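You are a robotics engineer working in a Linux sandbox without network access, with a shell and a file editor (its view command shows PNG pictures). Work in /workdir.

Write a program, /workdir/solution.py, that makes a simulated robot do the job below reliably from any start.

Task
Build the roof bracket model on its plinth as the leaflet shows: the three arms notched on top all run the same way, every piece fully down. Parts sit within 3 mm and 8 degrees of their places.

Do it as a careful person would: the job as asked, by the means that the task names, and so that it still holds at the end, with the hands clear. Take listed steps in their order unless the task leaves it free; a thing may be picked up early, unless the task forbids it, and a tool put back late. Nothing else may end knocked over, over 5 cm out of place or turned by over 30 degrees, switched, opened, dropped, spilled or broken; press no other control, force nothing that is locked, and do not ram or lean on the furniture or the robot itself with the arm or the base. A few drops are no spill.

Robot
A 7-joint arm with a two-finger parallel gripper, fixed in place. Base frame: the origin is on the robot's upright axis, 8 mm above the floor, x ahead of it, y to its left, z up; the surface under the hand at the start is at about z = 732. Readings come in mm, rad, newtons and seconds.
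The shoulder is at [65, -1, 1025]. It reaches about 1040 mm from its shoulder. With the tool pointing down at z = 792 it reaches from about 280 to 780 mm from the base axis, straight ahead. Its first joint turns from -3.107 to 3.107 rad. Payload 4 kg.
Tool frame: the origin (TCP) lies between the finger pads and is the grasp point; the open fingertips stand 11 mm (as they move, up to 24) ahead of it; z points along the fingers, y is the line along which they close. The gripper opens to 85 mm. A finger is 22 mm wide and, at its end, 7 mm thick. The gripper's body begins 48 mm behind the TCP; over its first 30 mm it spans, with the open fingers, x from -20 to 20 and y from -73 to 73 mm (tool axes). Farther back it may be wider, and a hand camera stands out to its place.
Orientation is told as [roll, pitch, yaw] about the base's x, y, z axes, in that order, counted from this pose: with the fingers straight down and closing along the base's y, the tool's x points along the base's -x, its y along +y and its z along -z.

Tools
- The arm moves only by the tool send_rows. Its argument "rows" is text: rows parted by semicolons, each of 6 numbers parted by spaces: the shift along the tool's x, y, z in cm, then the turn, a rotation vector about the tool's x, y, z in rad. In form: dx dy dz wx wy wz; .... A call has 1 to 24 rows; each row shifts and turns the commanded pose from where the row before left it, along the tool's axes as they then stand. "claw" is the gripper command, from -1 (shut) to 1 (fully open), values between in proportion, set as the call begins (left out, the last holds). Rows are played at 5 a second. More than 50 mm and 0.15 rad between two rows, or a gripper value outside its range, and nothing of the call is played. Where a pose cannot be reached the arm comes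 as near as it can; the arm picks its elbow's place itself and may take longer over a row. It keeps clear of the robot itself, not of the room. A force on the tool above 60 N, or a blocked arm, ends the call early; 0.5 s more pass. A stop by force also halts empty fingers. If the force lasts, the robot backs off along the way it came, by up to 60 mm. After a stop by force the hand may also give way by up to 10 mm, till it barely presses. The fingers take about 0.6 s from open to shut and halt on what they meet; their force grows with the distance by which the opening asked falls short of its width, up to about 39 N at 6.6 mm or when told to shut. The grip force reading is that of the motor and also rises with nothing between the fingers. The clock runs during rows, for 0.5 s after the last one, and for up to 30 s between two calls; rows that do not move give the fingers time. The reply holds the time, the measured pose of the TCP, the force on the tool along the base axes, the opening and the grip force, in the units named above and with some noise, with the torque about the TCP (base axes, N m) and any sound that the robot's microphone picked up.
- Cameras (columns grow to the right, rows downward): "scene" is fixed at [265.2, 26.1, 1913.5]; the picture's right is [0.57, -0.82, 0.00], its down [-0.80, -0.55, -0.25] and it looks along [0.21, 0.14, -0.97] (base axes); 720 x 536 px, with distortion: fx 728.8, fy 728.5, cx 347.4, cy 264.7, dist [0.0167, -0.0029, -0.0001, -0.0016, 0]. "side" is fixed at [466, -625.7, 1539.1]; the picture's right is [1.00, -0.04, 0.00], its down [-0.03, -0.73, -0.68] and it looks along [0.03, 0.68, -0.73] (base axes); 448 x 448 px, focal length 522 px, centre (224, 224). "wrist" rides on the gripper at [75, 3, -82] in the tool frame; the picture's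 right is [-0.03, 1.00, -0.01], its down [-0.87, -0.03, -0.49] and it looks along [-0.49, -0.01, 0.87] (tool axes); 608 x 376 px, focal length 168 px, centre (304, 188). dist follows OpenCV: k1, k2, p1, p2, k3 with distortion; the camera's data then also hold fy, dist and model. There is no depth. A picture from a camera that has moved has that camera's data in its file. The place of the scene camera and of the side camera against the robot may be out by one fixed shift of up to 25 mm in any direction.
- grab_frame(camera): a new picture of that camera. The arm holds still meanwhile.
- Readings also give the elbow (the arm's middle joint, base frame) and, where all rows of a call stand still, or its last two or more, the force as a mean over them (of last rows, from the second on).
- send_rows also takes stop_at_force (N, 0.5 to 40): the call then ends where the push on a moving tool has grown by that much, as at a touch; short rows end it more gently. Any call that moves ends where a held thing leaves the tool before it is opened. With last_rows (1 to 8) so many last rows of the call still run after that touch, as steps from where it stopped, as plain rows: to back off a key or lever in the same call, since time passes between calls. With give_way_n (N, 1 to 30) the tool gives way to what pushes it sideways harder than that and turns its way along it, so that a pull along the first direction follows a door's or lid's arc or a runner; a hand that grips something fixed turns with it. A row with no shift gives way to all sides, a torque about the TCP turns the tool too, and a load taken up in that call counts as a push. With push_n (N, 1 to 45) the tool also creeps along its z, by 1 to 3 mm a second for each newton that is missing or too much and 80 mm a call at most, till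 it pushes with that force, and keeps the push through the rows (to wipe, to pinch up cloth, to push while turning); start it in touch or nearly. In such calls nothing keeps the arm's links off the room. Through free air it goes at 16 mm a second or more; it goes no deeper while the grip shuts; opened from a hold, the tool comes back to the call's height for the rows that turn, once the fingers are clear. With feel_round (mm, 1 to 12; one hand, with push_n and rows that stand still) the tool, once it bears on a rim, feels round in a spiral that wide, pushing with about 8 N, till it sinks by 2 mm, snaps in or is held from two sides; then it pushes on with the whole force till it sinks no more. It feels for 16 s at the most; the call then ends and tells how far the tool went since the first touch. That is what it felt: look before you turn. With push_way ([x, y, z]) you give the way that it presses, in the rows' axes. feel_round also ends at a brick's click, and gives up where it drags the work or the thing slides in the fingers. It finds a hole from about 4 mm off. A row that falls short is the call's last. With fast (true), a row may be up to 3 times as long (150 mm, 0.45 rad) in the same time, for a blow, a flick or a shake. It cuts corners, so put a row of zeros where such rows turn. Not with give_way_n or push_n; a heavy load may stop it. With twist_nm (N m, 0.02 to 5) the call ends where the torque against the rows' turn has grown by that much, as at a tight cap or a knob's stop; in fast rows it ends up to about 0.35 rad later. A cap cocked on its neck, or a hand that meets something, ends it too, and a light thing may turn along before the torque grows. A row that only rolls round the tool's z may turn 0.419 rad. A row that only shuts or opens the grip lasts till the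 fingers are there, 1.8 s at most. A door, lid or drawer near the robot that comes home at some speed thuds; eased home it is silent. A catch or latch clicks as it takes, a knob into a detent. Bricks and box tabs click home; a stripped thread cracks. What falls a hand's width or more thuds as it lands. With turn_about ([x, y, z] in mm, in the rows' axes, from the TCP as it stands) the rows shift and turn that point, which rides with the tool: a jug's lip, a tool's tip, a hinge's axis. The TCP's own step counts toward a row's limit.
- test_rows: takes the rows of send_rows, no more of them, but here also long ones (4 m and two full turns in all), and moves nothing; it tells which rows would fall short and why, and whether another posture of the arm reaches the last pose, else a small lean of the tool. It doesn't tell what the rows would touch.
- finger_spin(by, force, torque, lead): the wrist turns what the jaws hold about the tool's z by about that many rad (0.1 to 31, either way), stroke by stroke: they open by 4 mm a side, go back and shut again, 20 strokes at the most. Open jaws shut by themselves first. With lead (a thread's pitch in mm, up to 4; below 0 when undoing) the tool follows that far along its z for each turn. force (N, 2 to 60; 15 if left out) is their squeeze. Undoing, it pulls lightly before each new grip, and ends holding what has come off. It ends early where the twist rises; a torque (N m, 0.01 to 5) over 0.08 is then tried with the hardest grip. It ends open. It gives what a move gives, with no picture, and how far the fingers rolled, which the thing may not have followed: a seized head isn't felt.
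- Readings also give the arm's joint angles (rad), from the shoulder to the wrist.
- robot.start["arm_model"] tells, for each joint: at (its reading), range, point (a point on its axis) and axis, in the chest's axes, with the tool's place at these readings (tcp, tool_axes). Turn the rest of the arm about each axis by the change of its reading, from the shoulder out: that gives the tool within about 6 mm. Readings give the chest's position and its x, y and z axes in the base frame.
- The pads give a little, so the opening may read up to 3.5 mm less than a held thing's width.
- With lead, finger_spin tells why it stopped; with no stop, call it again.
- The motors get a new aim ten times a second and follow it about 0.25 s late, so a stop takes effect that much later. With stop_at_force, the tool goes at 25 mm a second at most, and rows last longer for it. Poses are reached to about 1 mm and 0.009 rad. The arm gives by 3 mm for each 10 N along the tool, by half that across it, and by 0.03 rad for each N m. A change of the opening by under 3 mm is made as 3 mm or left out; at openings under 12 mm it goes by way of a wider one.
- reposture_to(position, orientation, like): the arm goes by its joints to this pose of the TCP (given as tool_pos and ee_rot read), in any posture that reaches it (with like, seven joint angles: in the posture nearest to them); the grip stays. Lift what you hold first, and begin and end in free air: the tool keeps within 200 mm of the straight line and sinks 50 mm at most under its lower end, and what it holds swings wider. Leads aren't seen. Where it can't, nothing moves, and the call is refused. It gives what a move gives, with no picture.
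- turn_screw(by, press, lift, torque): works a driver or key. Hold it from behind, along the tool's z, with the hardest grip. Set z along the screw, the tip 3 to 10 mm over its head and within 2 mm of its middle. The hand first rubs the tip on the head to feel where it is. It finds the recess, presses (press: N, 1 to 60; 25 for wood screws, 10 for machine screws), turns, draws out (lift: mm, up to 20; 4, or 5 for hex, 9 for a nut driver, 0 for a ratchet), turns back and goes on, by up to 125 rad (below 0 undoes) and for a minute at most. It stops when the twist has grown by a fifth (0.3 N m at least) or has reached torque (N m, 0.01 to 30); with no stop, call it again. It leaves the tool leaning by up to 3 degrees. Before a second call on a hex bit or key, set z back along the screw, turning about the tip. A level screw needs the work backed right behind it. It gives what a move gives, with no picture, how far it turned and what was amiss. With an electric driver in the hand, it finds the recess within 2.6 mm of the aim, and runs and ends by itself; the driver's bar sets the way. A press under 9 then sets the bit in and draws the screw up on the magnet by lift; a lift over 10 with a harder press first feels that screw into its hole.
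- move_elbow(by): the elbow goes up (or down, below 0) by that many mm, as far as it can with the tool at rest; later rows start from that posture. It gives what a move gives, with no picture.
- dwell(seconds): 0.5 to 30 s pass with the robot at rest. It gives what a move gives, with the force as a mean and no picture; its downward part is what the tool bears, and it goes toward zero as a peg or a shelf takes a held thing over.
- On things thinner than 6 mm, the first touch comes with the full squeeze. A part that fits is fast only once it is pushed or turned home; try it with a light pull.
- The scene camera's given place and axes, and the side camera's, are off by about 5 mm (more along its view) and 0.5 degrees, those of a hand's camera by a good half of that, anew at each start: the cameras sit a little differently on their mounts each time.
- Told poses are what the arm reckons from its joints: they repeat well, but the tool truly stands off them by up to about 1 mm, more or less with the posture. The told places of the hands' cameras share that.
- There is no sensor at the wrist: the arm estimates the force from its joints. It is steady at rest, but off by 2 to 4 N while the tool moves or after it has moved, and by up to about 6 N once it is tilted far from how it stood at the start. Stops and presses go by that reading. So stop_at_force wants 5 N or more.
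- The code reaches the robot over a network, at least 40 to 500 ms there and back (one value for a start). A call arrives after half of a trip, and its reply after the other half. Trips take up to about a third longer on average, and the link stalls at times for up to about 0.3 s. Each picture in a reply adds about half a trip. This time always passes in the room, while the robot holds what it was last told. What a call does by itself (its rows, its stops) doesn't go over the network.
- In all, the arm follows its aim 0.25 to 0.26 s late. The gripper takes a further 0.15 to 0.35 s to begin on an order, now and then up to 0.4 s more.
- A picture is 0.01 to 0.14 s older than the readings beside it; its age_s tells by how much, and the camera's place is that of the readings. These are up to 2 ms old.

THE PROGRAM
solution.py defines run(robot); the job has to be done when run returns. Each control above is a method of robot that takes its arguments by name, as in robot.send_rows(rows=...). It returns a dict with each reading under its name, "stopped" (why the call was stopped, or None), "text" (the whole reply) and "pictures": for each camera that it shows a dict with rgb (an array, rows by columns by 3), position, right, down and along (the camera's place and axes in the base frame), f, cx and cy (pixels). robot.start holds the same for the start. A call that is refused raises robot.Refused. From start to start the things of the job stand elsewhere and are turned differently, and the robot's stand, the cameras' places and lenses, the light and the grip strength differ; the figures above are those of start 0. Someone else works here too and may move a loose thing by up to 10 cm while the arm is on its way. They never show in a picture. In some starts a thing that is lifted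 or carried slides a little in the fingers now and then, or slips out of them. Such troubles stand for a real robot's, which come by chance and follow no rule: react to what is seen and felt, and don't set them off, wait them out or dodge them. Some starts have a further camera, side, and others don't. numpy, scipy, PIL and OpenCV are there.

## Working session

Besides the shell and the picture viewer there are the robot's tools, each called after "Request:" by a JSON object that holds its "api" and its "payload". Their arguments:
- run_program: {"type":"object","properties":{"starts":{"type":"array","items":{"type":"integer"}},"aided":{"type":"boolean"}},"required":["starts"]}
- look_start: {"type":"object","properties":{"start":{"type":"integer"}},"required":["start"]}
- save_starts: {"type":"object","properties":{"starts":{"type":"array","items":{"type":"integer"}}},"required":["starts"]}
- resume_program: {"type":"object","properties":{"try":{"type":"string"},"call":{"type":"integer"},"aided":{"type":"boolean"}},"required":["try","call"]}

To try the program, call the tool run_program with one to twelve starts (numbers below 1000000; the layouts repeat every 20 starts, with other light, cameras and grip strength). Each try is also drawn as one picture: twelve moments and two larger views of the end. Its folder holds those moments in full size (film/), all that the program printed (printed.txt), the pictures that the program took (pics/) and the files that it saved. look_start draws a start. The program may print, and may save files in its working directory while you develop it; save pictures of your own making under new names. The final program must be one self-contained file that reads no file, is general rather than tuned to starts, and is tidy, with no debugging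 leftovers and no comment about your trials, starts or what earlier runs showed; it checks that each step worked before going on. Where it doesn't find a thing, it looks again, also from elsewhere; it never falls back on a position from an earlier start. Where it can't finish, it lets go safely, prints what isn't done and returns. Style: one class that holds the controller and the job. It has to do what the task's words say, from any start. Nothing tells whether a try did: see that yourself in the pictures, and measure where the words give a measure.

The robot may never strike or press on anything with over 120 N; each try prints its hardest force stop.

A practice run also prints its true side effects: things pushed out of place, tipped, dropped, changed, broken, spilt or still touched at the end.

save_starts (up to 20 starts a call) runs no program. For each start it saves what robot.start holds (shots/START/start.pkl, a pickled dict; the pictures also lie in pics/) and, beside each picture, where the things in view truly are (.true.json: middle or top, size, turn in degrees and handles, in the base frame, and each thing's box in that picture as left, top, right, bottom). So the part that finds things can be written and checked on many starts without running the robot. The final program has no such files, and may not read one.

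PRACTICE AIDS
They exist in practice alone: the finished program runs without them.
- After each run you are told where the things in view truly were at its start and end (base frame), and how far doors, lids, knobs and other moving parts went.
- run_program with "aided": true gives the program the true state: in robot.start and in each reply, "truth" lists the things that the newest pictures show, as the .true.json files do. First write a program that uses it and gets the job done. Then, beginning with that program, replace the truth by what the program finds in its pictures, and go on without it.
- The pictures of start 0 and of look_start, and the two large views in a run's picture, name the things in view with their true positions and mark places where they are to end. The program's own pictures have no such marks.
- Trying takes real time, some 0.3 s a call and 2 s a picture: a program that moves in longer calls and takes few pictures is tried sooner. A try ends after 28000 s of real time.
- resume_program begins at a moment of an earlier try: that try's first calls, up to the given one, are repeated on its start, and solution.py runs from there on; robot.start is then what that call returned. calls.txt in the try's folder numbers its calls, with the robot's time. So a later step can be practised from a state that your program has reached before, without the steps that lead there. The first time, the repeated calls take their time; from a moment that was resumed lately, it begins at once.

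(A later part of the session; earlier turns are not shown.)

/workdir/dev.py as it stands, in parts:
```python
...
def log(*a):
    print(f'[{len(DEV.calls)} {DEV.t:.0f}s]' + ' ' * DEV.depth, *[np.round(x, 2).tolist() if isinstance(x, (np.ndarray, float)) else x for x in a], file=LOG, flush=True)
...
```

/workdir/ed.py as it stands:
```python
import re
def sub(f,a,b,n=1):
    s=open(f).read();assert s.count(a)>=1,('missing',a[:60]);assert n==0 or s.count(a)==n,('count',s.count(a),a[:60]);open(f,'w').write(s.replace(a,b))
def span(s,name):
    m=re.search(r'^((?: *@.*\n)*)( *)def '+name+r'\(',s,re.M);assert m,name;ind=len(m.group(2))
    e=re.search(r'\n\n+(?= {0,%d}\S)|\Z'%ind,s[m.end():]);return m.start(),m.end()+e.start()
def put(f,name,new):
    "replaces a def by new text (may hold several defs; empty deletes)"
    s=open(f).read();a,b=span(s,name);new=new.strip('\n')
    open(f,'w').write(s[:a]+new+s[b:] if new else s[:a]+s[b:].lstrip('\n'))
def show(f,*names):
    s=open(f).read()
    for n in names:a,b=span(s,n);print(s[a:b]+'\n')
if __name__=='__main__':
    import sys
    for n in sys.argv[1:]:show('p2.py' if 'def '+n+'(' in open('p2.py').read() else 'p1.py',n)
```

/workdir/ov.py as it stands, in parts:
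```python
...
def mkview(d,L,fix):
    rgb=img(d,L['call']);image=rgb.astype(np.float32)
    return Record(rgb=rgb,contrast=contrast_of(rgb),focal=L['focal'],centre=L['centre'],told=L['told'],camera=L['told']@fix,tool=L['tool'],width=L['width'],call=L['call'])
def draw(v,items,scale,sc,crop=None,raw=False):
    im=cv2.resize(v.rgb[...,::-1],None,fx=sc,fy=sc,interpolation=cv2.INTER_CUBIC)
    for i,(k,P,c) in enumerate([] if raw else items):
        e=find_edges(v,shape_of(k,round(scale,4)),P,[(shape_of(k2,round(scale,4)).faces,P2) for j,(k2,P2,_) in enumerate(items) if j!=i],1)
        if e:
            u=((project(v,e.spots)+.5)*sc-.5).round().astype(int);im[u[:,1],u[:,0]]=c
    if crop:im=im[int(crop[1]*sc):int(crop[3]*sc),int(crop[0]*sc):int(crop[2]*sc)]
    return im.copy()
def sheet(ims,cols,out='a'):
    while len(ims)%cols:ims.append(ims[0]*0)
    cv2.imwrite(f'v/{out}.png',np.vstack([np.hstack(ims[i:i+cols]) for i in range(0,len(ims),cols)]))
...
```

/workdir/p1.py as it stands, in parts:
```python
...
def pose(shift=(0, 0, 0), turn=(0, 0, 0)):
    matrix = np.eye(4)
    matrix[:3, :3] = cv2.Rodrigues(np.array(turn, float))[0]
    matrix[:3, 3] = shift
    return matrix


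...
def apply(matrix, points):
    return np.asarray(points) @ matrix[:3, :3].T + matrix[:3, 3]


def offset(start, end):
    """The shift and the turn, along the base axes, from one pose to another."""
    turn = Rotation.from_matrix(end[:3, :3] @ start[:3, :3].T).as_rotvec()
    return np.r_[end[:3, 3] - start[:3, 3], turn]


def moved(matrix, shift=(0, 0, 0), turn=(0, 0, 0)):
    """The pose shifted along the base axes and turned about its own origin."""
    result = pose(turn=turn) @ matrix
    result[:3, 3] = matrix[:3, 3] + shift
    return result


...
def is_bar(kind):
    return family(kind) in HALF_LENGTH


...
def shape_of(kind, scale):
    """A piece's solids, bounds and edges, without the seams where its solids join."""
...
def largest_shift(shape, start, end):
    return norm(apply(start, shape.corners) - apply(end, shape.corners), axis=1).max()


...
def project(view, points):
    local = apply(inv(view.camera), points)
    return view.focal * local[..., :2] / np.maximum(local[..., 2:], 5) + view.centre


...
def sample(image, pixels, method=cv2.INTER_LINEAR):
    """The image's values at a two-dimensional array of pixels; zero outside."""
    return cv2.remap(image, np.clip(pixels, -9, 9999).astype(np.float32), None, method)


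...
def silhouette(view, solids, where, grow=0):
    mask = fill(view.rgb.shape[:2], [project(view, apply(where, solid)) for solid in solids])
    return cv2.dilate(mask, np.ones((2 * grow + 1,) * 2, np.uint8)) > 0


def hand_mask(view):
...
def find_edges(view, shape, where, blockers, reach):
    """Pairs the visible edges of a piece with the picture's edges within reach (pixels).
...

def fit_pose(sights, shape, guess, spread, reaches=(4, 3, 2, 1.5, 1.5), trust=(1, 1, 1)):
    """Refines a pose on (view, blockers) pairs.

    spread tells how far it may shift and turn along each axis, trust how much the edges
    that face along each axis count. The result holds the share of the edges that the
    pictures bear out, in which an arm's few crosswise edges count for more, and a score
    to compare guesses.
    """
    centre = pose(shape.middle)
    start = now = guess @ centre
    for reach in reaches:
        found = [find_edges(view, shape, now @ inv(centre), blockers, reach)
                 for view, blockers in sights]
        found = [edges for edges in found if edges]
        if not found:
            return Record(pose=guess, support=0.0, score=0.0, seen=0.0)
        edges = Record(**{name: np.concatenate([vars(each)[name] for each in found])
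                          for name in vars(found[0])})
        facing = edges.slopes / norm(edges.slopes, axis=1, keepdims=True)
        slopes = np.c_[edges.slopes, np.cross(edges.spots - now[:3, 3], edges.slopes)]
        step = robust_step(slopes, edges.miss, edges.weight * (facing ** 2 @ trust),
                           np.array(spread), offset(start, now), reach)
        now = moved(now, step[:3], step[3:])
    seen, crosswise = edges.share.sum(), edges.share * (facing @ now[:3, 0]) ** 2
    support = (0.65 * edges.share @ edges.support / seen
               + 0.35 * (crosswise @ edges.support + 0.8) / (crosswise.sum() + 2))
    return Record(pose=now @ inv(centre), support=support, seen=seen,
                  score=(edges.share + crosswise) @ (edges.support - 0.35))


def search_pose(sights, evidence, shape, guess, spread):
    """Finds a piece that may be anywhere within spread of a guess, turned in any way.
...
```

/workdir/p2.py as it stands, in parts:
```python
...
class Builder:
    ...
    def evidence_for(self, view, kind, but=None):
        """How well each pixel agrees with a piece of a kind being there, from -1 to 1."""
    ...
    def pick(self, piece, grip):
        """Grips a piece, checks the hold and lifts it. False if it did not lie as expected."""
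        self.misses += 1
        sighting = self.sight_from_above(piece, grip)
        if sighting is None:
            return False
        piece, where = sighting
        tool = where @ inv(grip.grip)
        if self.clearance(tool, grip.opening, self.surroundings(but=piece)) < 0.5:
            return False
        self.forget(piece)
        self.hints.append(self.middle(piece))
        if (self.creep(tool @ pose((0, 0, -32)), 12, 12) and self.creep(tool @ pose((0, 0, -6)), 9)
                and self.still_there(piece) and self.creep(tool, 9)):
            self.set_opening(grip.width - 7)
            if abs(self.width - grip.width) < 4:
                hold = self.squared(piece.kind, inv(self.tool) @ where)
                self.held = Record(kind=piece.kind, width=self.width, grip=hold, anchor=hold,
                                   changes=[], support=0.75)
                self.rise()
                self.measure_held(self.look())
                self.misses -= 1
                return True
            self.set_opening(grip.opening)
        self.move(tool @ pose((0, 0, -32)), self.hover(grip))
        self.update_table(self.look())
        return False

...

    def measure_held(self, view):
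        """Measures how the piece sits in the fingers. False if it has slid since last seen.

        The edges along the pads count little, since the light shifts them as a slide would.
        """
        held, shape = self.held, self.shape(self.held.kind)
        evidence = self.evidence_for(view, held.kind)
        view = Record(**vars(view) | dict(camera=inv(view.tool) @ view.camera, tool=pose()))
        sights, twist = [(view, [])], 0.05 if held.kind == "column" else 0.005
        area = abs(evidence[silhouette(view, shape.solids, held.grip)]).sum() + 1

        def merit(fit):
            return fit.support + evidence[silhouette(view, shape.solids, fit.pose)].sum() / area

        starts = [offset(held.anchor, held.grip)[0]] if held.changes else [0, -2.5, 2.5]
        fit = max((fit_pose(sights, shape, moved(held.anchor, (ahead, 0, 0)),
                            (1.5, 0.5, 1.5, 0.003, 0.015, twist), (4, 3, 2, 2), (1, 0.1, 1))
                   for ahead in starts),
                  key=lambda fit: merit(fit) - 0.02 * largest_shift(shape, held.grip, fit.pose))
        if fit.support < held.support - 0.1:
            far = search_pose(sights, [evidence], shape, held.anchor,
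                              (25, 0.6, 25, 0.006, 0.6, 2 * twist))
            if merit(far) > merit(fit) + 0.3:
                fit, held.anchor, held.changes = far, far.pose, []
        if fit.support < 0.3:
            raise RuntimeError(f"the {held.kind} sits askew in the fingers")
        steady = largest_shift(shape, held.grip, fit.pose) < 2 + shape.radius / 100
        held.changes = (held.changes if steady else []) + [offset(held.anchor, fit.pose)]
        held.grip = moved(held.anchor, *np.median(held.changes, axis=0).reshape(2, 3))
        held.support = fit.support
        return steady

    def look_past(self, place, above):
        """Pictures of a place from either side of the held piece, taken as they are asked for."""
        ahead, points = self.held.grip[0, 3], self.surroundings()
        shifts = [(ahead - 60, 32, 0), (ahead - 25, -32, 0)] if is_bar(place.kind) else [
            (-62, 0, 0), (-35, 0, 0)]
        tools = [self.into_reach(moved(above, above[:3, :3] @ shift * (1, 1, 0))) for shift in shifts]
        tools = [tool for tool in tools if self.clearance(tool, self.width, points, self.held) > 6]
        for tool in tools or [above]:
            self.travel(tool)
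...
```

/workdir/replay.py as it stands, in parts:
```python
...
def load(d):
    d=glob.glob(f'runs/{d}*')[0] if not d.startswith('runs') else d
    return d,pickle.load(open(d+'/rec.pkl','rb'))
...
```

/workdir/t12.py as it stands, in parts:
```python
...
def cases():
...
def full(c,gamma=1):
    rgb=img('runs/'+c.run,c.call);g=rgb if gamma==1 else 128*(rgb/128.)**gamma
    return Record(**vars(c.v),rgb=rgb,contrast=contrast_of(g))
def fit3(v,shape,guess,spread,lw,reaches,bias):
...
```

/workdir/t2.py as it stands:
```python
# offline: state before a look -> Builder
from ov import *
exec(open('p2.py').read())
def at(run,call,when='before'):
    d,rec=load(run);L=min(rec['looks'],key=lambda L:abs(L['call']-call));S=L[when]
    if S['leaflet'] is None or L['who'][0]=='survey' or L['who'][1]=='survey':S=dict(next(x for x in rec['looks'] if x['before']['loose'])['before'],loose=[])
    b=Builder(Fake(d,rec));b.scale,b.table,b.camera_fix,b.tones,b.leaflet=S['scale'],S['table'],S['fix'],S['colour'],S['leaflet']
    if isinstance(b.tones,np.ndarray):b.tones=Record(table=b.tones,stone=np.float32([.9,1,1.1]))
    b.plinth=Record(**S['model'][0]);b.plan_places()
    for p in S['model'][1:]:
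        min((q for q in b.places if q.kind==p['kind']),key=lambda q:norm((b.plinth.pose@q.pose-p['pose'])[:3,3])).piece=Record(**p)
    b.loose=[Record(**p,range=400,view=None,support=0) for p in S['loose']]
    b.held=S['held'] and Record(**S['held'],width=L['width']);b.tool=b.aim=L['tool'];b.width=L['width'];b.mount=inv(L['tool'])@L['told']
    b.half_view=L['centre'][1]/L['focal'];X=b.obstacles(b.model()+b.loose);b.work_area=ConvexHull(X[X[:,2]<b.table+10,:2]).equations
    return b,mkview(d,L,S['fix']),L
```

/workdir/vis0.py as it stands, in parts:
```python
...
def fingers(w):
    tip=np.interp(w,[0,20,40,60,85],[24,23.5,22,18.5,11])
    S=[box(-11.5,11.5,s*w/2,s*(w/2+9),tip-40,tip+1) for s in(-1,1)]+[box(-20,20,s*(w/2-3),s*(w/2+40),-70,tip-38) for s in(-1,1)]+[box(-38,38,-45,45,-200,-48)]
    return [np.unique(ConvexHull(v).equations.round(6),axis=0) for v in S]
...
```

```bash
cd /workdir && cat > t13.py <<'E'
from t12 import *
C=[c for c in cases() if c.kind in('upper long','upper beam','lower beam')]
slid={c.k for c in C if abs(c.dz)>1.9 or abs(c.tilt-c.b)>1.6}
S={}
for c in C:
    if c.k in slid:continue
    o,b=fit3(full(c,2.2),shape_of(c.kind,c.sc),c.G,(1.5,.5,1.5,.003,.07,.005),1,(5,4,3,2,2),.4)
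    S.setdefault((c.run,c.kind,c.k),[]).append((c.call,np.degrees(o[4]),o[2]))
for k,s in S.items():
    if max(abs(x[1]) for x in s)>1.7:print(k[:2],' '.join(f"{a}:{p:.1f}/{z:.1f}" for a,p,z in s))
E
python3 t13.py
```

```text
('020_start3', 'upper beam') 480:0.0/-1.2 483:-0.0/-1.3 485:0.1/-1.6 489:0.2/-1.6 492:0.0/-1.1 494:0.1/-1.6 496:0.0/-1.3 498:0.2/-1.6 502:-2.1/-1.2 505:-1.6/-0.4 507:-1.9/-1.0 513:-1.8/-0.5 515:-1.9/-1.1 519:-1.8/-1.0 559:-4.9/-0.9 561:-5.0/-0.9 563:-4.8/-1.0
('020_start5', 'lower beam') 484:0.2/-0.1 486:1.7/-0.5 488:0.9/-0.2 492:0.6/-0.1
('020_start6', 'upper beam') 559:-0.4/-0.4 561:2.3/-0.2 563:2.4/-0.2 565:2.7/-0.2 567:2.5/-0.2 569:2.1/0.0 573:1.8/0.0
('020_start9', 'upper long') 320:-0.2/-0.1 322:-0.4/-0.2 324:-2.7/-0.0 328:-2.5/0.1
('023_start16', 'upper beam') 699:0.0/-0.3 701:1.2/-0.4 703:1.2/-0.5 707:3.6/-0.4 717:1.8/0.1 719:1.8/-0.0 723:0.1/-0.5
('023_start17', 'lower beam') 539:0.3/-0.5 541:2.0/-0.1 543:2.1/-0.4 547:0.9/-0.4
('023_start19', 'lower beam') 494:-1.1/0.3 497:2.2/0.0 499:2.0/-0.3 503:0.2/0.0
```

```bash
cd /workdir && cat > ov2.py <<'E'
# python3 ov2.py scale crop run:call ...
from ov import *
sc=float(sys.argv[1]);crop=[int(x) for x in sys.argv[2].split(',')];ims=[]
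for a in sys.argv[3:]:
    run,c=a.split(':');d,rec=load(run);L=min(rec['looks'],key=lambda L:abs(L['call']-int(c)));S=L['before'];v=mkview(d,L,S['fix']);H=S['held']
    im=draw(v,[(H['kind'],v.tool@H['grip'],(255,255,0))],S['scale'],sc,crop);cv2.putText(im,a[1:3]+a[9:],(3,14),0,.5,(255,255,255),1);ims.append(im)
sheet(ims,len(ims))
E
python3 ov2.py 2.6 262,10,350,330 020_start6:559 020_start6:565 020_start9:324 023_start16:699 023_start16:707 020_start3:561
```

```text
(no output)
```

View /workdir/v/a.png

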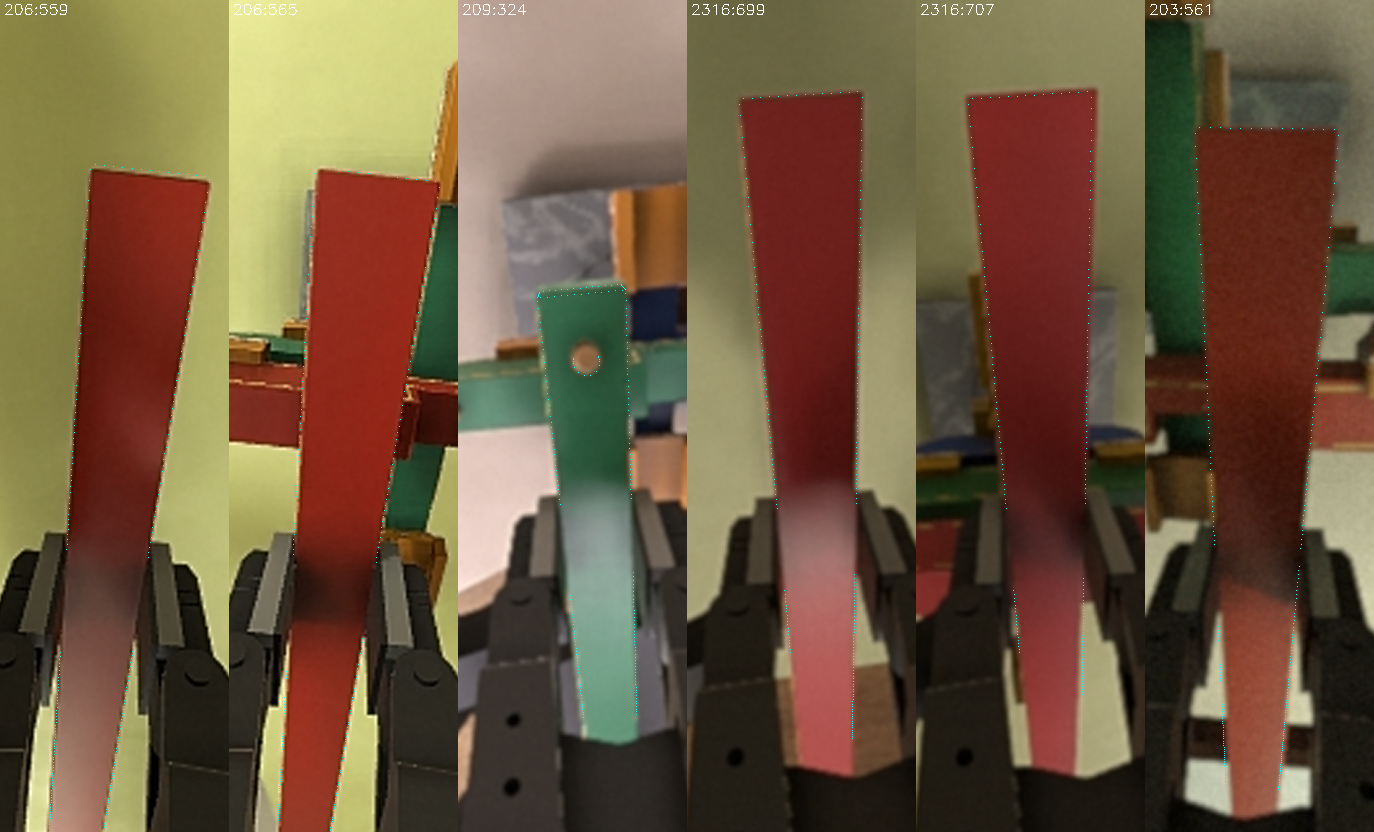

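```bash
cd /workdir && cat > t14.py <<'E'
from t12 import *
C={(c.run,c.call):c for c in cases()}
for a in sys.argv[1:]:
    r,k=a.split(':');c=C[r,int(k)]
    for g in (1,2.2):
        v=full(c,g);e=find_edges(v,shape_of(c.kind,c.sc),c.G,[],3)
        f=e.slopes/norm(e.slopes,axis=1,keepdims=True);o=np.sign(f[:,1]*e.spots[:,1])*(f[:,1]**2>.8)*(abs(e.spots[:,1])>8)
        s=''
        for lo in range(90,-130,-30):
            m=(o!=0)&(e.spots[:,0]<lo+15)&(e.spots[:,0]>lo-15);l,rr=m&(e.spots[:,1]<0),m&(e.spots[:,1]>0)
            if l.sum()>2 and rr.sum()>2:
                P=e.spots[m];Li=np.median(sample(v.rgb,project(v,P*(1,.7,1))[None]).mean(2));Lo=np.median(sample(v.rgb,project(v,P*(1,1.3,1))[None]).mean(2))
                s+=f" {lo}:{np.median((e.miss*o)[l]):.1f},{np.median((e.miss*o)[rr]):.1f}"+(f"({Li:.0f}/{Lo:.0f})" if g==1 else '')
        print(a[9:] if g==1 else '      ',s)
E
python3 t14.py 023_start19:494 023_start19:497 023_start19:503 023_start17:539 023_start17:541 020_start6:559 020_start6:565 023_start16:699 023_start16:707; grep -A22 "pick upper beam" runs/020_start6/log.txt | cut -c1-130 | grep -v bearers| tail -14; python3 ov2.py 2.6 262,10,350,330 023_start19:494 023_start19:497 023_start19:503 023_start17:539 023_start17:541
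```

```text
19:494  90:0.4,0.1(90/144) 60:0.2,0.2(87/134) 30:0.0,0.3(77/103) 0:1.5,1.4(68/114) -30:-0.5,0.3(26/33) -60:-0.3,0.4(70/85)
        90:0.4,0.2 60:0.3,-0.8 30:0.1,-0.8 0:1.5,-0.4 -30:-0.5,0.3 -60:1.6,0.4
19:497  90:1.0,0.1(48/57) 60:0.8,0.3(49/56) 30:0.0,0.2(45/121) 0:0.2,0.1(56/47) -30:-0.5,0.3(38/45) -60:-0.4,0.3(27/63)
        90:1.0,0.1 60:1.0,0.2 30:0.1,0.2 0:0.3,-0.1 -30:-0.5,0.2 -60:-0.3,-0.2
19:503  90:0.0,0.2(49/95) 60:-0.4,1.0(50/71) 30:0.6,0.3(51/35) 0:0.2,0.1(66/51) -30:-0.5,0.2(44/42) -60:-0.4,0.6(27/52)
        90:0.0,0.2 60:1.0,0.2 30:0.4,0.3 0:0.2,-0.1 -30:-0.5,0.3 -60:-0.3,0.0
17:539  90:0.8,-0.4(76/135) 60:0.6,-0.4(65/135) 30:0.4,-0.2(54/135) -30:-0.0,-0.2(32/114) -60:0.0,0.2(87/161)
        90:1.0,-0.2 60:0.7,-0.3 30:0.5,-0.1 -30:0.2,0.0 -60:0.1,0.3
17:541  90:1.4,-0.3(99/94) 60:1.2,-0.2(89/72) 30:0.4,-0.3(60/167) -30:-0.1,-0.1(44/88) -60:-0.0,0.1(99/89)
        90:1.2,-0.9 60:1.1,-0.4 30:0.5,-0.1 -30:-0.0,-0.0 -60:0.0,-0.6
6:559  90:-0.0,0.4(62/129) 60:0.0,0.2(49/128) 30:0.2,0.1(48/117) -30:0.7,-0.0(94/63) -60:0.8,0.0(110/153) -90:0.8,-0.0(128/172) -120:1.0,-0.1(141/182)
        90:0.1,0.5 60:0.1,0.3 30:0.2,0.1 -30:0.6,-0.0 -60:0.8,0.0 -90:0.7,0.0 -120:1.0,-0.1
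6:565  90:0.6,0.7(75/102) 60:0.3,0.5(71/62) 30:0.2,0.1(65/61) -30:-0.1,-0.5(70/36) -60:-0.1,-0.6(78/180) -90:-0.2,-0.7(81/169) -120:-0.1,-0.9(81/151)
        90:1.1,1.0 60:1.1,0.1 30:0.4,0.1 -30:0.0,-0.4 -60:-0.1,-0.5 -90:-0.1,-0.7 -120:-0.1,-0.8
16:699  90:-0.2,0.2(57/94) 60:-0.1,-0.1(55/122) 30:-0.0,-0.1(51/142) -30:1.8,0.3(126/54)
        90:-0.0,0.6 60:0.1,0.4 30:0.3,0.3 -30:1.1,0.5
16:707  90:0.8,1.9(66/104) 60:0.1,1.1(55/79) 30:1.0,0.4(40/38) -30:0.6,-0.9(77/33)
        90:1.1,2.4 60:1.5,1.6 30:1.1,0.6 -30:0.6,-0.6
[559 828s]  held [0.53 -0.11 0.23 | 0.00 0.29 -0.08] T?
[559 828s] picked w 20.4 exp 20.34 grip [-0.01 -0.11 -0.46 | 0.00 0.58 -0.08] q3 -0.0
[559 828s] put_on list1
[559 828s]  line_up list1
[561 834s]   SLID [-0.36 -0.32 0.52 | 0.01 1.44 0.04] T?
[563 835s]   held [-0.05 -0.02 0.00 | 0.00 0.13 -0.01] T?
[565 837s]   SLID [0.28 0.13 -0.55 | -0.00 -0.83 -0.12] T?
[567 838s]   held [-0.25 -0.07 0.22 | -0.00 0.75 0.11] T?
[569 840s]   held [0.19 0.11 -0.66 | -0.00 -0.69 -0.10] T?
[573 846s]   held [-0.07 0.02 -0.19 | -0.00 0.17 0.02] T[lower roof  [-0.5, 1.0, 19.2] y-0.2 t0]
[577 854s]  STOP stopped in row 9: the force on the tool changed by as much as was aske [404.7, 389.8, 984.2] [-0.1, -2.3, -0.7]
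[577 854s]  at release [1.00 -0.81 194.44 | 0.25 0.07 -89.63] T[lower roof  [0.0, 0.5, 1.1] y-0.2 t0]
[581 858s]  inspected [0.16 -1.36 0.13 | -0.00 -0.00 0.47] nominal z 192.24 T[lower roof  [-0.1, 0.6, -1.0] y-0.1 t0]
[584 862s] END cpu 56.21 looks 156
```

View /workdir/v/a.png

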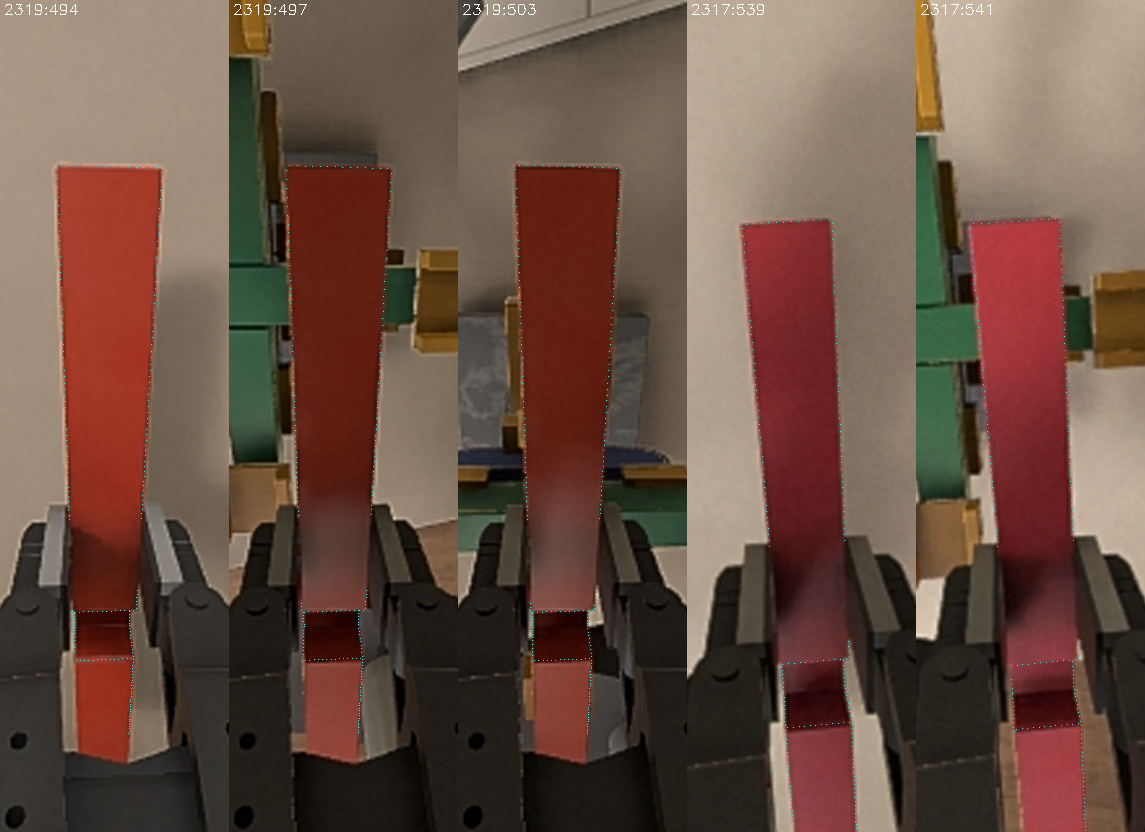

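```bash
cd /workdir && cat > t15.py <<'E'
from t12 import *
def paint(c,mode):
    v=full(c);sh=shape_of(c.kind,c.sc)
    if not mode:return v
    ch=v.contrast-v.contrast.mean(2,keepdims=True)
    u=np.median(ch[silhouette(v,sh.solids,c.G)&~hand_mask(v)],axis=0);u/=norm(u)
    a=ch@u;p=norm(ch-a[...,None]*u,axis=2)
    if mode==1:im=np.maximum(a,0)
    if mode==2:im=np.maximum(a-p,0)
    if mode==3:im=np.maximum(a-p,0)/(v.contrast.mean(2)+12)*45
    v.contrast=(im[...,None]*u).astype(np.float32);return v
if __name__=='__main__':
    C=[c for c in cases() if c.kind in('upper long','upper beam','lower beam','lower long')];print(len(C))
    slid={c.k for c in C if abs(c.dz)>1.9 or abs(c.tilt-c.b)>1.6}|{c.k for c in C if c.kind=='upper beam' and c.run in('023_start16','020_start6','020_start3') and c.call<725}
    for name,mode,sp,lw,bias in (('0',0,(1.5,.5,1.5,.003,.07,.005),1,.4),('1',1,(1.5,.5,1.5,.003,.07,.005),1,.4),('2',2,(1.5,.5,1.5,.003,.07,.005),1,.4),('3',3,(1.5,.5,1.5,.003,.07,.005),1,.4),('2nb',2,(1.5,.5,1.5,.003,.07,.005),1,.01)):
        R={};S={}
        for c in C:
            o,b=fit3(paint(c,mode),shape_of(c.kind,c.sc),c.G,sp,lw,(5,4,3,2,2),bias);r=np.array([o[0],o[2],np.degrees(o[4]),b])
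            if c.n==1:r0=r
            if c.k in slid:S.setdefault((c.run[1:3]+c.run[9:],c.kind,c.k),[]).append(f"{c.tilt}:{r[2]:.1f}")
            else:R.setdefault(c.kind,[]).append(np.r_[r,(r-r0)[2]])
        print(name)
        for k,r in R.items():r=np.array(r);print(f"  {k:12}{len(r):4} mean",r.mean(0).round(1),'sd',r.std(0).round(2),'max',abs(r).max(0).round(1))
        print('  ',' | '.join(f"{k[0]} {k[1][6:]} "+' '.join(s[:7]) for k,s in S.items() if 'upper' in k[1] and k[0] not in('203','2011')))
E
python3 t15.py
```

```text
369
0
  upper long    71 mean [-0.2 -0.1 -0.3  0.  -0.1] sd [0.59 0.24 0.82 0.1  0.8 ] max [1.7 0.8 4.1 0.3 3.5]
  lower beam    76 mean [-0.2 -0.1  0.2  0.1  0.1] sd [0.48 0.43 0.58 0.12 0.55] max [1.4 1.2 2.1 0.4 2.6]
  upper beam    79 mean [-0.2 -0.2  0.1  0.   0.2] sd [0.58 0.39 0.6  0.11 0.5 ] max [1.6 2.1 1.5 0.3 1.3]
  lower long    78 mean [-0.4  0.1 -0.1  0.1 -0.1] sd [0.58 0.66 0.54 0.13 0.44] max [1.8 1.7 1.4 0.4 1.3]
   206 beam 0:-0.5 0:2.9 0:2.8 0:1.9 0:2.8 0:1.9 0:2.0 | 207 long 0:0.0 4:2.9 4:2.9 2:-2.2 0:-2.5 0:-2.6 0:-3.0 | 2316 long 0:0.2 0:-0.0 0:-0.2 4:2.9 12:-9.9 12:-9.9 12:-10.4 | 2316 beam 0:-0.5 0:0.3 0:1.1 0:4.0 0:1.1 0:1.7 0:0.0 | 2317 long 0:-0.0 0:-0.3 0:-0.2 4:-3.6 4:-3.7 4:-3.6 4:-3.7
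1
  upper long    71 mean [-0.4  0.2  0.3 -0.2  0.4] sd [0.56 0.37 0.96 0.14 1.39] max [1.5 1.1 2.6 0.5 4.4]
  lower beam    76 mean [-0.1 -0.2 -0.   0.1  0. ] sd [0.52 0.53 0.65 0.21 0.68] max [1.5 1.3 2.6 0.5 3.3]
  upper beam    79 mean [-0.3 -0.1  0.4 -0.   0.4] sd [0.83 0.55 0.93 0.16 0.75] max [2.  1.6 2.7 0.4 2.4]
  lower long    78 mean [-0.5 -0.2 -0.3 -0.1 -0.1] sd [0.52 0.45 0.8  0.21 0.61] max [1.8 1.2 3.1 0.7 2.7]
   206 beam 0:-0.6 0:2.7 0:2.5 0:2.8 0:2.6 0:2.5 0:2.5 | 207 long 0:0.2 4:3.1 4:3.1 2:-2.3 0:-2.1 0:-2.3 0:-2.1 | 2316 long 0:-0.2 0:-0.1 0:0.8 4:3.6 12:-10.0 12:-8.0 12:-9.9 | 2316 beam 0:-0.3 0:0.2 0:1.5 0:3.8 0:0.9 0:2.2 0:0.2 | 2317 long 0:-0.0 0:0.2 0:0.3 4:-3.0 4:-2.8 4:-3.1 4:-3.1
2
  upper long    71 mean [-0.9  0.9  0.7 -0.6  0.6] sd [0.75 0.6  1.28 0.19 1.63] max [2.5 2.1 4.1 1.1 5.8]
  lower beam    76 mean [-0.1 -0.2 -0.   0.1 -0. ] sd [0.49 0.49 0.58 0.19 0.7 ] max [1.6 1.2 2.8 0.5 3.8]
  upper beam    79 mean [-0.2  0.   0.2 -0.1  0.3] sd [0.73 0.46 0.85 0.14 0.63] max [2.1 1.  2.8 0.3 2.4]
  lower long    78 mean [-1.1  0.7 -0.7 -0.4 -0.7] sd [0.7  0.63 1.38 0.27 1.45] max [2.4 2.3 4.9 1.1 5.2]
   206 beam 0:-0.1 0:2.4 0:2.3 0:2.2 0:2.4 0:2.1 0:2.1 | 207 long 0:0.7 4:4.8 4:4.6 2:-0.3 0:-0.0 0:-0.8 0:0.0 | 2316 long 0:-0.2 0:-0.5 0:0.5 4:4.0 12:-8.2 12:-7.8 12:-8.9 | 2316 beam 0:-0.5 0:0.7 0:1.2 0:4.0 0:1.2 0:1.6 0:0.6 | 2317 long 0:-0.5 0:0.7 0:0.6 4:-3.4 4:-2.9 4:-2.8 4:-3.4
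3
  upper long    71 mean [-1.   1.   0.5 -0.7  0.5] sd [0.81 0.65 1.4  0.19 1.74] max [2.5 2.1 4.9 1.1 6.1]
  lower beam    76 mean [-0.1  0.  -0.5 -0.1 -0.4] sd [0.59 0.46 0.92 0.27 1.03] max [1.8 1.4 3.2 0.9 4.4]
  upper beam    79 mean [-0.3  0.4  0.2 -0.3  0.4] sd [0.69 0.57 0.96 0.19 0.83] max [2.1 1.4 3.  0.7 2.6]
  lower long    78 mean [-1.2  1.2 -0.9 -0.4 -0.8] sd [0.72 0.65 1.49 0.34 1.5 ] max [2.7 2.6 4.8 1.2 5.1]
   206 beam 0:-0.7 0:2.5 0:2.5 0:2.4 0:2.5 0:2.5 0:2.9 | 207 long 0:0.6 4:4.9 4:4.2 2:-0.6 0:0.3 0:-0.9 0:-0.1 | 2316 long 0:-0.3 0:-0.5 0:0.6 4:3.5 12:-8.5 12:-7.3 12:-9.0 | 2316 beam 0:-1.0 0:0.5 0:1.4 0:4.2 0:1.0 0:1.8 0:0.9 | 2317 long 0:-0.4 0:0.6 0:0.5 4:-3.4 4:-2.9 4:-2.9 4:-3.4
2nb
  upper long    71 mean [-1.1  3.6  0.8 -0.   1.2] sd [1.15 1.25 1.99 0.   1.72] max [3.  6.1 6.3 0.  6.6]
  lower beam    76 mean [-0.2 -0.3  0.   0.   0.1] sd [0.48 0.67 0.55 0.   0.77] max [1.4 1.4 2.3 0.  4.2]
  upper beam    79 mean [-0.2  0.4  0.2 -0.   0.3] sd [0.7  1.07 0.89 0.   0.65] max [2.  2.5 2.8 0.  2.4]
  lower long    78 mean [-1.1  2.1 -1.  -0.  -0.3] sd [0.82 1.28 1.36 0.   1.64] max [2.7 7.1 4.7 0.  4.8]
   206 beam 0:-0.1 0:2.5 0:2.4 0:2.3 0:2.5 0:2.3 0:2.2 | 207 long 0:1.6 4:5.6 4:5.4 2:0.5 0:0.7 0:0.2 0:0.5 | 2316 long 0:-0.6 0:-1.1 0:-0.0 4:4.3 12:-6.6 12:-5.5 12:-8.1 | 2316 beam 0:-0.5 0:0.8 0:1.2 0:4.0 0:1.4 0:1.8 0:0.6 | 2317 long 0:-1.9 0:-1.5 0:-1.4 4:-5.4 4:-4.9 4:-5.2 4:-5.4
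```

```bash
cd /workdir && cat > t16.py <<'E'
from replay import *
import glob,re
for run in sorted(glob.glob('runs/02[23]*')):
    d,rec=load(run[5:]);out=[];last=0
    for l in open(run+'/log.txt'):
        m=re.match(r'\[(\d+) ',l)
        if ' held [' in l:last=int(m[1])
        if 'entered' in l or 'EARS' in l:
            n=int(m[1]);out.append(l.split()[3][0]+l.split()[4][0]+' '+' '.join(f"{rec['calls'][i][2]['wrist_force'][2]:.0f}" for i in range(last-2,n+1) if 'wrist_force' in rec['calls'][i][2] and rec['calls'][i][0]=='send_rows'))
    print(run[14:],' | '.join(out))
E
python3 t16.py
```

```text
10 ll -1 1 -0 0 0 -1 -1 1 0 | ul 1 1 0 -3 -1 0 1 | lb -2 -2 -1 -1 -1 -2 -2 -2 -1 -0 -2 | ub 1 2 1 2 2 1 0 0 -1
3 ll -1 -2 0 -1 0 | ul -2 -1 -2 -2 -2 -1 -1 | lb -0 1 0 -3 -2 | ub -2 -1 -2 1 1 -2 -2
8 ll 0 -1 -1 1 1 | ul -0 -0 0 1 0 2 2 | lb -1 -0 0 -0 -0 -0 -1 | ub 0 0 0 0 0 -0 0
12 ll 0 1 1 -0 1 | ul 1 1 0 0 0 0 3 | lb 0 0 -1 -3 -2 -2 -1 -2 0 | ub -1 -1 -0 0 0 0 3
13 
14 ll 0 -0 -0 1 2 | ul 1 1 0 1 1 1 2 | lb -0 0 1 0 0 1 2 | ub 0 1 1 1 1 -1 0
15 ll -1 -0 0 -0 -0 | ul -0 -0 0 0 0 0 0 | lb -0 -0 -1 0 0 | ub -0 -0 -1 -2 -2 -1 -0
16 ll -0 -0 -1 -1 2 | ul -2 3 5 3 3 5 0 | ul -1 -1 -1 3 3 0 -2 | ul -2 -2 -1 -1 -2 -1 3 | lb -1 -1 -2 -1 2 | ub 1 -0 -1 1 0 2 5 | ub -0 -1 -2 -1 -1 -1 3 | ub 1 -0 -1 -2 -2 -2 -2 -1 -0
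17 ll -2 -2 -3 -3 -3 -2 -1 | ul -0 -0 -0 0 0 2 5 | ul -1 -1 -1 -1 -1 -2 -2 2 5 | ul -1 -1 -2 -1 -1 -1 1 | lb -2 -2 -2 -2 -1 -2 -2 | ub -1 -1 -2 -2 -2 -1 -1
18 ll 1 1 1 1 1 | ul 2 2 1 0 -0 1 1 | lb 0 1 1 0 1 | ub 0 0 -0 -1 -0 0 1
19 ll -1 -1 -1 -2 -1 | ul -1 -1 -2 -2 -2 -2 -2 0 0 | lb -1 -1 -1 -1 -0 | ub -1 -1 -1 -0 -0 -1 -1
```

```bash
cd /workdir && cat > /tmp/e.py <<'E'
from ed import *
sub('p1.py','''def fit_pose(sights, shape, guess, spread, reaches=(4, 3, 2, 1.5, 1.5), trust=(1, 1, 1)):
    """Refines a pose on (view, blockers) pairs.

    spread tells how far it may shift and turn along each axis, trust how much the edges
    that face along each axis count. The result holds the share of the edges that the
    pictures bear out, in which an arm's few crosswise edges count for more, and a score
    to compare guesses.
    """
    centre = pose(shape.middle)''','''def fit_pose(sights, shape, guess, spread, reaches=(4, 3, 2, 1.5, 1.5), trust=(1, 1, 1),
             pivot=None):
    """Refines a pose on (view, blockers) pairs.

    spread tells how far it may shift along each axis and turn about its middle or a pivot,
    trust how much the edges that face along each axis count. The result holds the share of
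    the edges that the pictures bear out, in which an arm's few crosswise edges count for
    more, and a score to compare guesses.
    """
    centre = pose(shape.middle if pivot is None else apply(inv(guess), pivot))''')
put('p2.py','measure_held','''    def measure_held(self, view):
        """Measures how the piece sits in the fingers. False if it has slid since last seen.

        The light shifts the edges along the pads as a small slide would, so they count
        little unless they show that an arm has clearly swung.
        """
        held, shape = self.held, self.shape(self.held.kind)
        evidence = self.evidence_for(view, held.kind)
        view = Record(**vars(view) | dict(camera=inv(view.tool) @ view.camera, tool=pose()))
        sights, twist = [(view, [])], 0.05 if held.kind == "column" else 0.005
        area = abs(evidence[silhouette(view, shape.solids, held.grip)]).sum() + 1

        def merit(fit):
            return fit.support + evidence[silhouette(view, shape.solids, fit.pose)].sum() / area

        def swung(start):
            return fit_pose(sights, shape, start, (1.5, 0.5, 1.5, 0.003, 0.07, twist),
                            (5, 4, 3, 2, 2), pivot=(0, 0, 0))

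        starts = [offset(held.anchor, held.grip)[0]]
        if is_bar(held.kind) and not held.changes:
            starts += [-2.5, 2.5]
        fit = near = max((fit_pose(sights, shape, moved(held.anchor, (ahead, 0, 0)),
                                   (1.5, 0.5, 1.5, 0.003, 0.015, twist), (4, 3, 2, 2), (1, 0.1, 1))
                          for ahead in starts),
                         key=lambda fit: merit(fit) - largest_shift(shape, held.grip, fit.pose) / 50)
        if is_bar(held.kind):
            swing = swung(fit.pose)
            if abs(offset(held.anchor, swing.pose)[4]) > 0.038:
                fit = swung(swing.pose)
        if fit.support < held.support - 0.1:
            far = search_pose(sights, [evidence], shape, held.anchor,
                              (25, 0.6, 25, 0.006, 0.6, 2 * twist))
            if merit(far) > merit(fit) + 0.3:
                fit = far
        if fit.support < 0.3:
            raise RuntimeError(f"the {held.kind} sits askew in the fingers")
        if fit is not near:
            held.anchor, held.changes, held.slid = fit.pose, [], True
        steady = largest_shift(shape, held.grip, fit.pose) < 2 + shape.radius / 100
        held.changes = (held.changes if steady else []) + [offset(held.anchor, fit.pose)]
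        held.grip = moved(held.anchor, *np.median(held.changes, axis=0).reshape(2, 3))
        held.support = fit.support
        return steady
''')
sub('p2.py','changes=[], support=0.75)','changes=[], support=0.75, slid=False)')
E
python3 /tmp/e.py 2>&1 || (cp /tmp/e.py ./_e.py && python3 _e.py); cat > t17.py <<'E'
# replay measure_held over recorded holds
from t12 import *
C=cases();H={}
for c in C:H.setdefault(c.k,[]).append(c)
n=0
for k,cs in H.items():
    if len(sys.argv)>1 and not is_bar(cs[0].kind):continue
    out='';flag=False;held=Record(kind=cs[0].kind,width=cs[0].v.width,grip=cs[0].G,anchor=cs[0].G,changes=[],support=.75,slid=False)
    for c in cs[:8]:
        b,v,L=at(c.run,c.call);b.held=held;n+=1
        try:ok=b.measure_held(v)
        except RuntimeError:ok=None
        sh=b.shape(c.kind);dz=(apply(v.tool@held.grip,sh.middle)-apply(v.tool@c.G,sh.middle))[2]
        out+=f" {'' if ok else '*' if ok is False else '!'}{np.degrees(offset(c.G,held.grip)[4]):.1f}/{dz:.1f}({c.tilt}/{c.dz:.0f})";flag|=not ok or held.slid or abs(dz-c.dz)>2
    if flag:print(c.run[1:3]+c.run[9:],cs[0].call,c.kind,out)
print(len(H),n)
E
grep -n "^def load" -A6 replay.py | head -12
```

```text
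3:def load(d):
4-    d=glob.glob(f'runs/{d}*')[0] if not d.startswith('runs') else d
5-    return d,pickle.load(open(d+'/rec.pkl','rb'))
6-import functools
7-@functools.lru_cache(99)
8-def files(d):
9-    rec=load(d)[1];g=[i+1 for i,c in enumerate(rec['calls']) if c[0]=='grab_frame']
```

```bash
cd /workdir && python3 - <<'E'
from ed import *
sub('replay.py','def load(d):','import functools\n@functools.lru_cache(2)\ndef load(d):')
E
time python3 t17.py
```

```text
161 303 lower long  !4.7/-4.1(4/-4) 4.4/-4.6(1/-4) 4.0/-5.3(1/-4)
161 370 block  !-0.0/-2.0(0/-3) 0.0/-1.8(1/-3) 0.1/-1.6(1/-4)
162 76 cap  !-1.1/-1.4(1/-0) -0.9/-1.3(0/-0)
162 202 upper short  !-0.1/-0.5(0/-0) 0.1/-0.2(0/-1) -0.1/-0.1(0/-1) 0.1/-0.0(0/-1) -0.1/-0.0(0/-1)
162 407 block  0.8/-1.1(0/-0) 0.8/-1.2(0/0) 0.8/-1.3(0/1) !-0.2/0.3(4/-0)
162 551 block  !-0.7/0.8(0/1) -0.7/1.0(3/0) -0.7/1.1(3/0)
162 577 block  0.4/-0.7(0/0) !-0.2/1.0(0/-0)
164 88 cap  !8.3/-18.8(8/-18)
164 244 block  !-0.6/2.2(1/3) -0.6/2.2(3/3) -0.5/2.1(3/3)
164 367 block  0.0/-1.1(1/4) -0.0/-0.6(6/4) !-0.0/-0.6(6/4)
2010 377 block  -0.0/-0.2(0/-0) !-0.7/1.9(0/0) !-0.1/0.4(4/1) -0.2/0.4(4/-0) -0.2/0.4(0/0) -0.2/0.4(1/1) -0.2/0.3(1/0) -0.3/0.4(1/0)
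2011 360 upper long  -0.4/0.1(0/-2) -0.2/0.1(0/-2) -0.1/0.0(0/-1) -0.1/0.0(0/-2)
203 184 block  !0.4/-1.2(0/1) 0.1/-0.7(0/2) !-0.5/1.2(0/2) -0.1/1.1(1/2)
203 238 block  -0.0/0.1(0/2) 0.0/-0.1(1/1) 0.1/-0.3(1/2) 0.1/-0.1(1/2)
203 421 block  -0.3/-0.3(0/1) -0.1/-0.3(0/1) -0.1/-0.4(0/2) -0.0/-0.3(0/2)
205 320 upper long  -0.2/0.4(0/-2) -0.0/0.3(0/-1) 0.1/0.2(0/-1) 0.0/0.1(0/-1)
205 349 block  -0.2/0.5(0/-0) -0.1/0.7(0/-1) -0.1/0.9(0/-1) -0.0/0.9(1/-1)
205 375 block  -0.1/0.9(0/-1) -0.1/1.0(0/-1) -0.1/1.2(0/-1) -0.1/1.1(0/-0)
205 424 block  0.5/-1.2(0/-1) !-0.5/0.1(0/-1) -0.4/0.2(0/-1) -0.4/0.3(1/-1)
206 359 block  !0.6/-1.3(0/-0) !-0.3/0.0(0/0) -0.2/0.3(0/1) -0.0/0.5(0/0)
206 559 upper beam  0.1/0.4(0/0) !2.8/-1.1(0/0) 2.8/-1.1(0/0) 2.8/-1.1(0/0) 2.8/-1.1(0/0) 2.8/-1.1(0/0) 2.7/-1.2(0/0)
207 293 lower long  -0.4/-0.9(0/0) -0.5/-1.0(1/0) -0.5/-1.0(1/1) -0.5/-1.0(1/1)
207 320 upper long  -0.1/0.6(0/2) !2.8/-0.9(4/-1) 2.8/-0.9(4/-0) !-2.4/2.0(2/2) -2.4/2.0(0/2) -2.4/2.0(0/2) -2.6/2.0(0/2)
207 370 block  !0.0/0.0(3/1)
207 712 lower beam  0.1/0.0(0/1) !2.8/-2.2(1/-1) 2.8/-2.3(1/-1) 2.8/-2.2(1/-0) 2.7/-2.2(1/-1)
208 425 block  0.5/-1.1(0/-0) 0.4/-1.2(0/1) 0.3/-1.3(0/1) 0.3/-1.2(1/0)
209 320 upper long  -0.4/-0.6(0/-1) !-3.5/2.6(0/-0) -3.4/2.7(0/-1) -3.4/2.8(1/-0)
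209 379 block  -0.1/-0.8(0/-0) 0.1/-0.8(1/-1) 0.1/-0.7(0/-1) !-0.6/1.7(0/-0) -0.4/1.4(3/-0) -0.2/1.1(3/-0) -0.3/1.0(3/-1)
209 460 block  0.1/-0.8(0/-0) 0.4/-1.2(0/0) 0.5/-1.6(4/-1) 0.5/-1.6(4/-1) !-0.5/-0.1(4/-0) -0.1/-0.4(1/0) 0.3/-0.6(3/-1) 0.3/-0.7(3/-0)
2210 377 block  -0.0/-0.1(0/-0) !-0.5/1.6(1/0) -0.4/1.3(0/0) -0.4/1.1(0/0) -0.3/1.0(0/0)
228 259 block  -0.0/0.3(0/0) !0.7/-1.4(0/-0) 0.5/-1.7(1/-0) 0.5/-2.0(1/-1) 0.6/-1.8(1/0)
2312 74 cap  -0.1/-1.1(0/0) -0.2/-1.3(0/1) -0.4/-1.5(0/1) -0.2/-1.3(0/1)
2312 183 block  0.2/-0.2(0/1) 0.3/-0.9(0/1) 0.5/-1.6(1/1) 0.6/-1.7(1/0) 0.5/-1.6(1/0) 0.6/-1.7(0/1) 0.6/-1.8(0/1) !-0.1/-0.3(1/0)
2314 405 block  0.0/-0.8(0/1) !-0.3/1.2(0/1) -0.3/1.4(1/1) -0.3/1.6(1/1) -0.3/1.7(1/1)
2315 227 block  0.6/-1.2(0/-1) !-0.2/0.1(0/-1) -0.4/0.3(0/-0) -0.6/0.6(0/-0)
2315 456 block  -0.1/-0.3(0/-0) -0.2/0.3(0/-0) -0.2/0.9(0/-0) -0.2/1.1(0/-1)
2316 332 upper long  -0.1/-0.0(0/1) -0.1/-0.1(0/1) -0.1/-0.0(0/1) !2.6/-1.7(4/-2) !-11.2/5.2(12/7) -11.3/5.1(12/7) -11.3/5.1(12/7)
2316 699 upper beam  -0.1/-0.0(0/0) -0.0/-0.1(0/0) 0.0/-0.0(0/0) !3.2/-1.4(0/0) 3.0/-1.6(0/0) 2.8/-1.8(0/0) !-1.3/3.5(0/0)
2317 249 block  !0.7/-1.8(0/-0) !-0.1/-0.3(1/0) -0.1/-0.1(0/-0) -0.1/0.0(0/-0) -0.1/0.0(0/-1)
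2317 307 upper long  -0.2/-0.1(0/-0) -0.2/-0.1(0/-0) -0.2/-0.1(0/-1) !-3.4/-2.6(4/-3) -3.5/-2.7(4/-3) -3.6/-2.8(4/-3) -3.6/-2.8(4/-3)
2317 457 block  !0.7/-1.4(0/-1) !-0.2/-0.0(0/-0) -0.1/0.1(0/-0) -0.1/0.1(0/-1)
2318 201 block  0.2/-0.2(0/2) -0.0/0.1(0/2) -0.1/0.1(0/1) -0.1/0.1(0/1)
2318 355 block  -0.0/-0.2(0/2)
2318 374 block  0.0/-0.2(0/2) -0.0/0.0(0/2) -0.0/0.2(0/2) -0.1/0.2(0/2)
2318 504 lower beam  -0.0/-0.6(0/2) -0.1/-0.5(1/1) -0.1/-0.4(0/1) -0.1/-0.4(0/1)
380 1411
real	3m10.805s
user	3m12.727s
sys	0m3.390s
```

```bash
cd /workdir && cat > t18.py <<'E'
# errors of held fits along / across the line of sight
from t12 import *
R={}
for c in cases():
    if c.kind=='upper beam' or c.n>4 or c.run<'020':continue
    d,rec=load(c.run);L=next(L for L in rec['looks'] if L['call']==c.call);sh=shape_of(c.kind,c.sc);T=L['tool'];v=full(c)
    m=apply(c.G,sh.middle);t=min(L['truth'],key=lambda t:norm(t['centre']-apply(T,m)));tr=apply(inv(T),t['centre'])-m
    if norm(tr)>8:continue
    f=fit_pose([(v,[])],sh,c.G,(1.5,.5,1.5,.003,.015,.05 if c.kind=='column' else .005),(4,3,2,2),(1,.1,1));ch=apply(f.pose,sh.middle)-m
    u=(m if not is_bar(c.kind) else 0)-v.camera[:3,3];u/=norm(u);w=np.array([u[2],0,-u[0]])
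    R.setdefault(c.kind,[]).append((tr@u,ch@u,(ch-tr)@u,tr@w,ch@w,(ch-tr)@w,tr[0],(ch-tr)[0],((ch@w)*w+np.clip(ch@u,-abs(ch@w),abs(ch@w))*u-tr)[0]))
print('truthLOS fitLOS errLOS | truthW fitW errW | x: anchor fit clipped')
for k,r in R.items():r=np.array(r);print(f"{k:12}{len(r):4} mean",r.mean(0).round(1),'sd',r.std(0).round(2))
E
python3 t18.py
```

```text
truthLOS fitLOS errLOS | truthW fitW errW | x: anchor fit clipped
column        76 mean [-0.2 -0.1  0.2 -0.8 -0.3  0.5 -0.5  0.3  0.3] sd [0.74 0.5  0.68 0.6  0.4  0.5  0.57 0.48 0.47]
cap           76 mean [ 0.  -0.  -0.  -0.4 -0.2  0.3 -0.4  0.2  0.2] sd [0.82 0.76 0.91 0.66 0.29 0.67 0.58 0.69 0.61]
lower short   76 mean [ 0.3  0.2 -0.1 -0.4 -0.2  0.2 -0.5  0.2  0.3] sd [0.78 0.56 0.6  0.82 0.41 0.68 0.72 0.49 0.59]
upper short   78 mean [ 0.1  0.  -0.1 -0.3 -0.3  0.1 -0.3  0.1  0.1] sd [0.76 0.39 0.61 0.72 0.33 0.65 0.64 0.47 0.51]
block        613 mean [ 0.  -0.2 -0.2 -0.5 -0.2  0.3 -0.4  0.4  0.3] sd [0.78 0.79 0.99 0.71 0.39 0.6  0.64 0.69 0.58]
lower long    74 mean [ 0.4  0.2 -0.2 -0.6 -0.2  0.3 -0.7  0.4  0.5] sd [0.71 0.69 0.75 0.66 0.31 0.67 0.59 0.62 0.6 ]
upper long    81 mean [ 0.3  0.1 -0.1 -0.3 -0.2  0.  -0.4  0.1  0.1] sd [0.85 0.37 0.86 0.9  0.44 0.96 0.61 0.61 0.59]
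lower beam    75 mean [ 0.3  0.1 -0.2 -0.5 -0.1  0.4 -0.6  0.4  0.5] sd [0.73 0.46 0.65 0.74 0.45 0.65 0.66 0.51 0.56]
```

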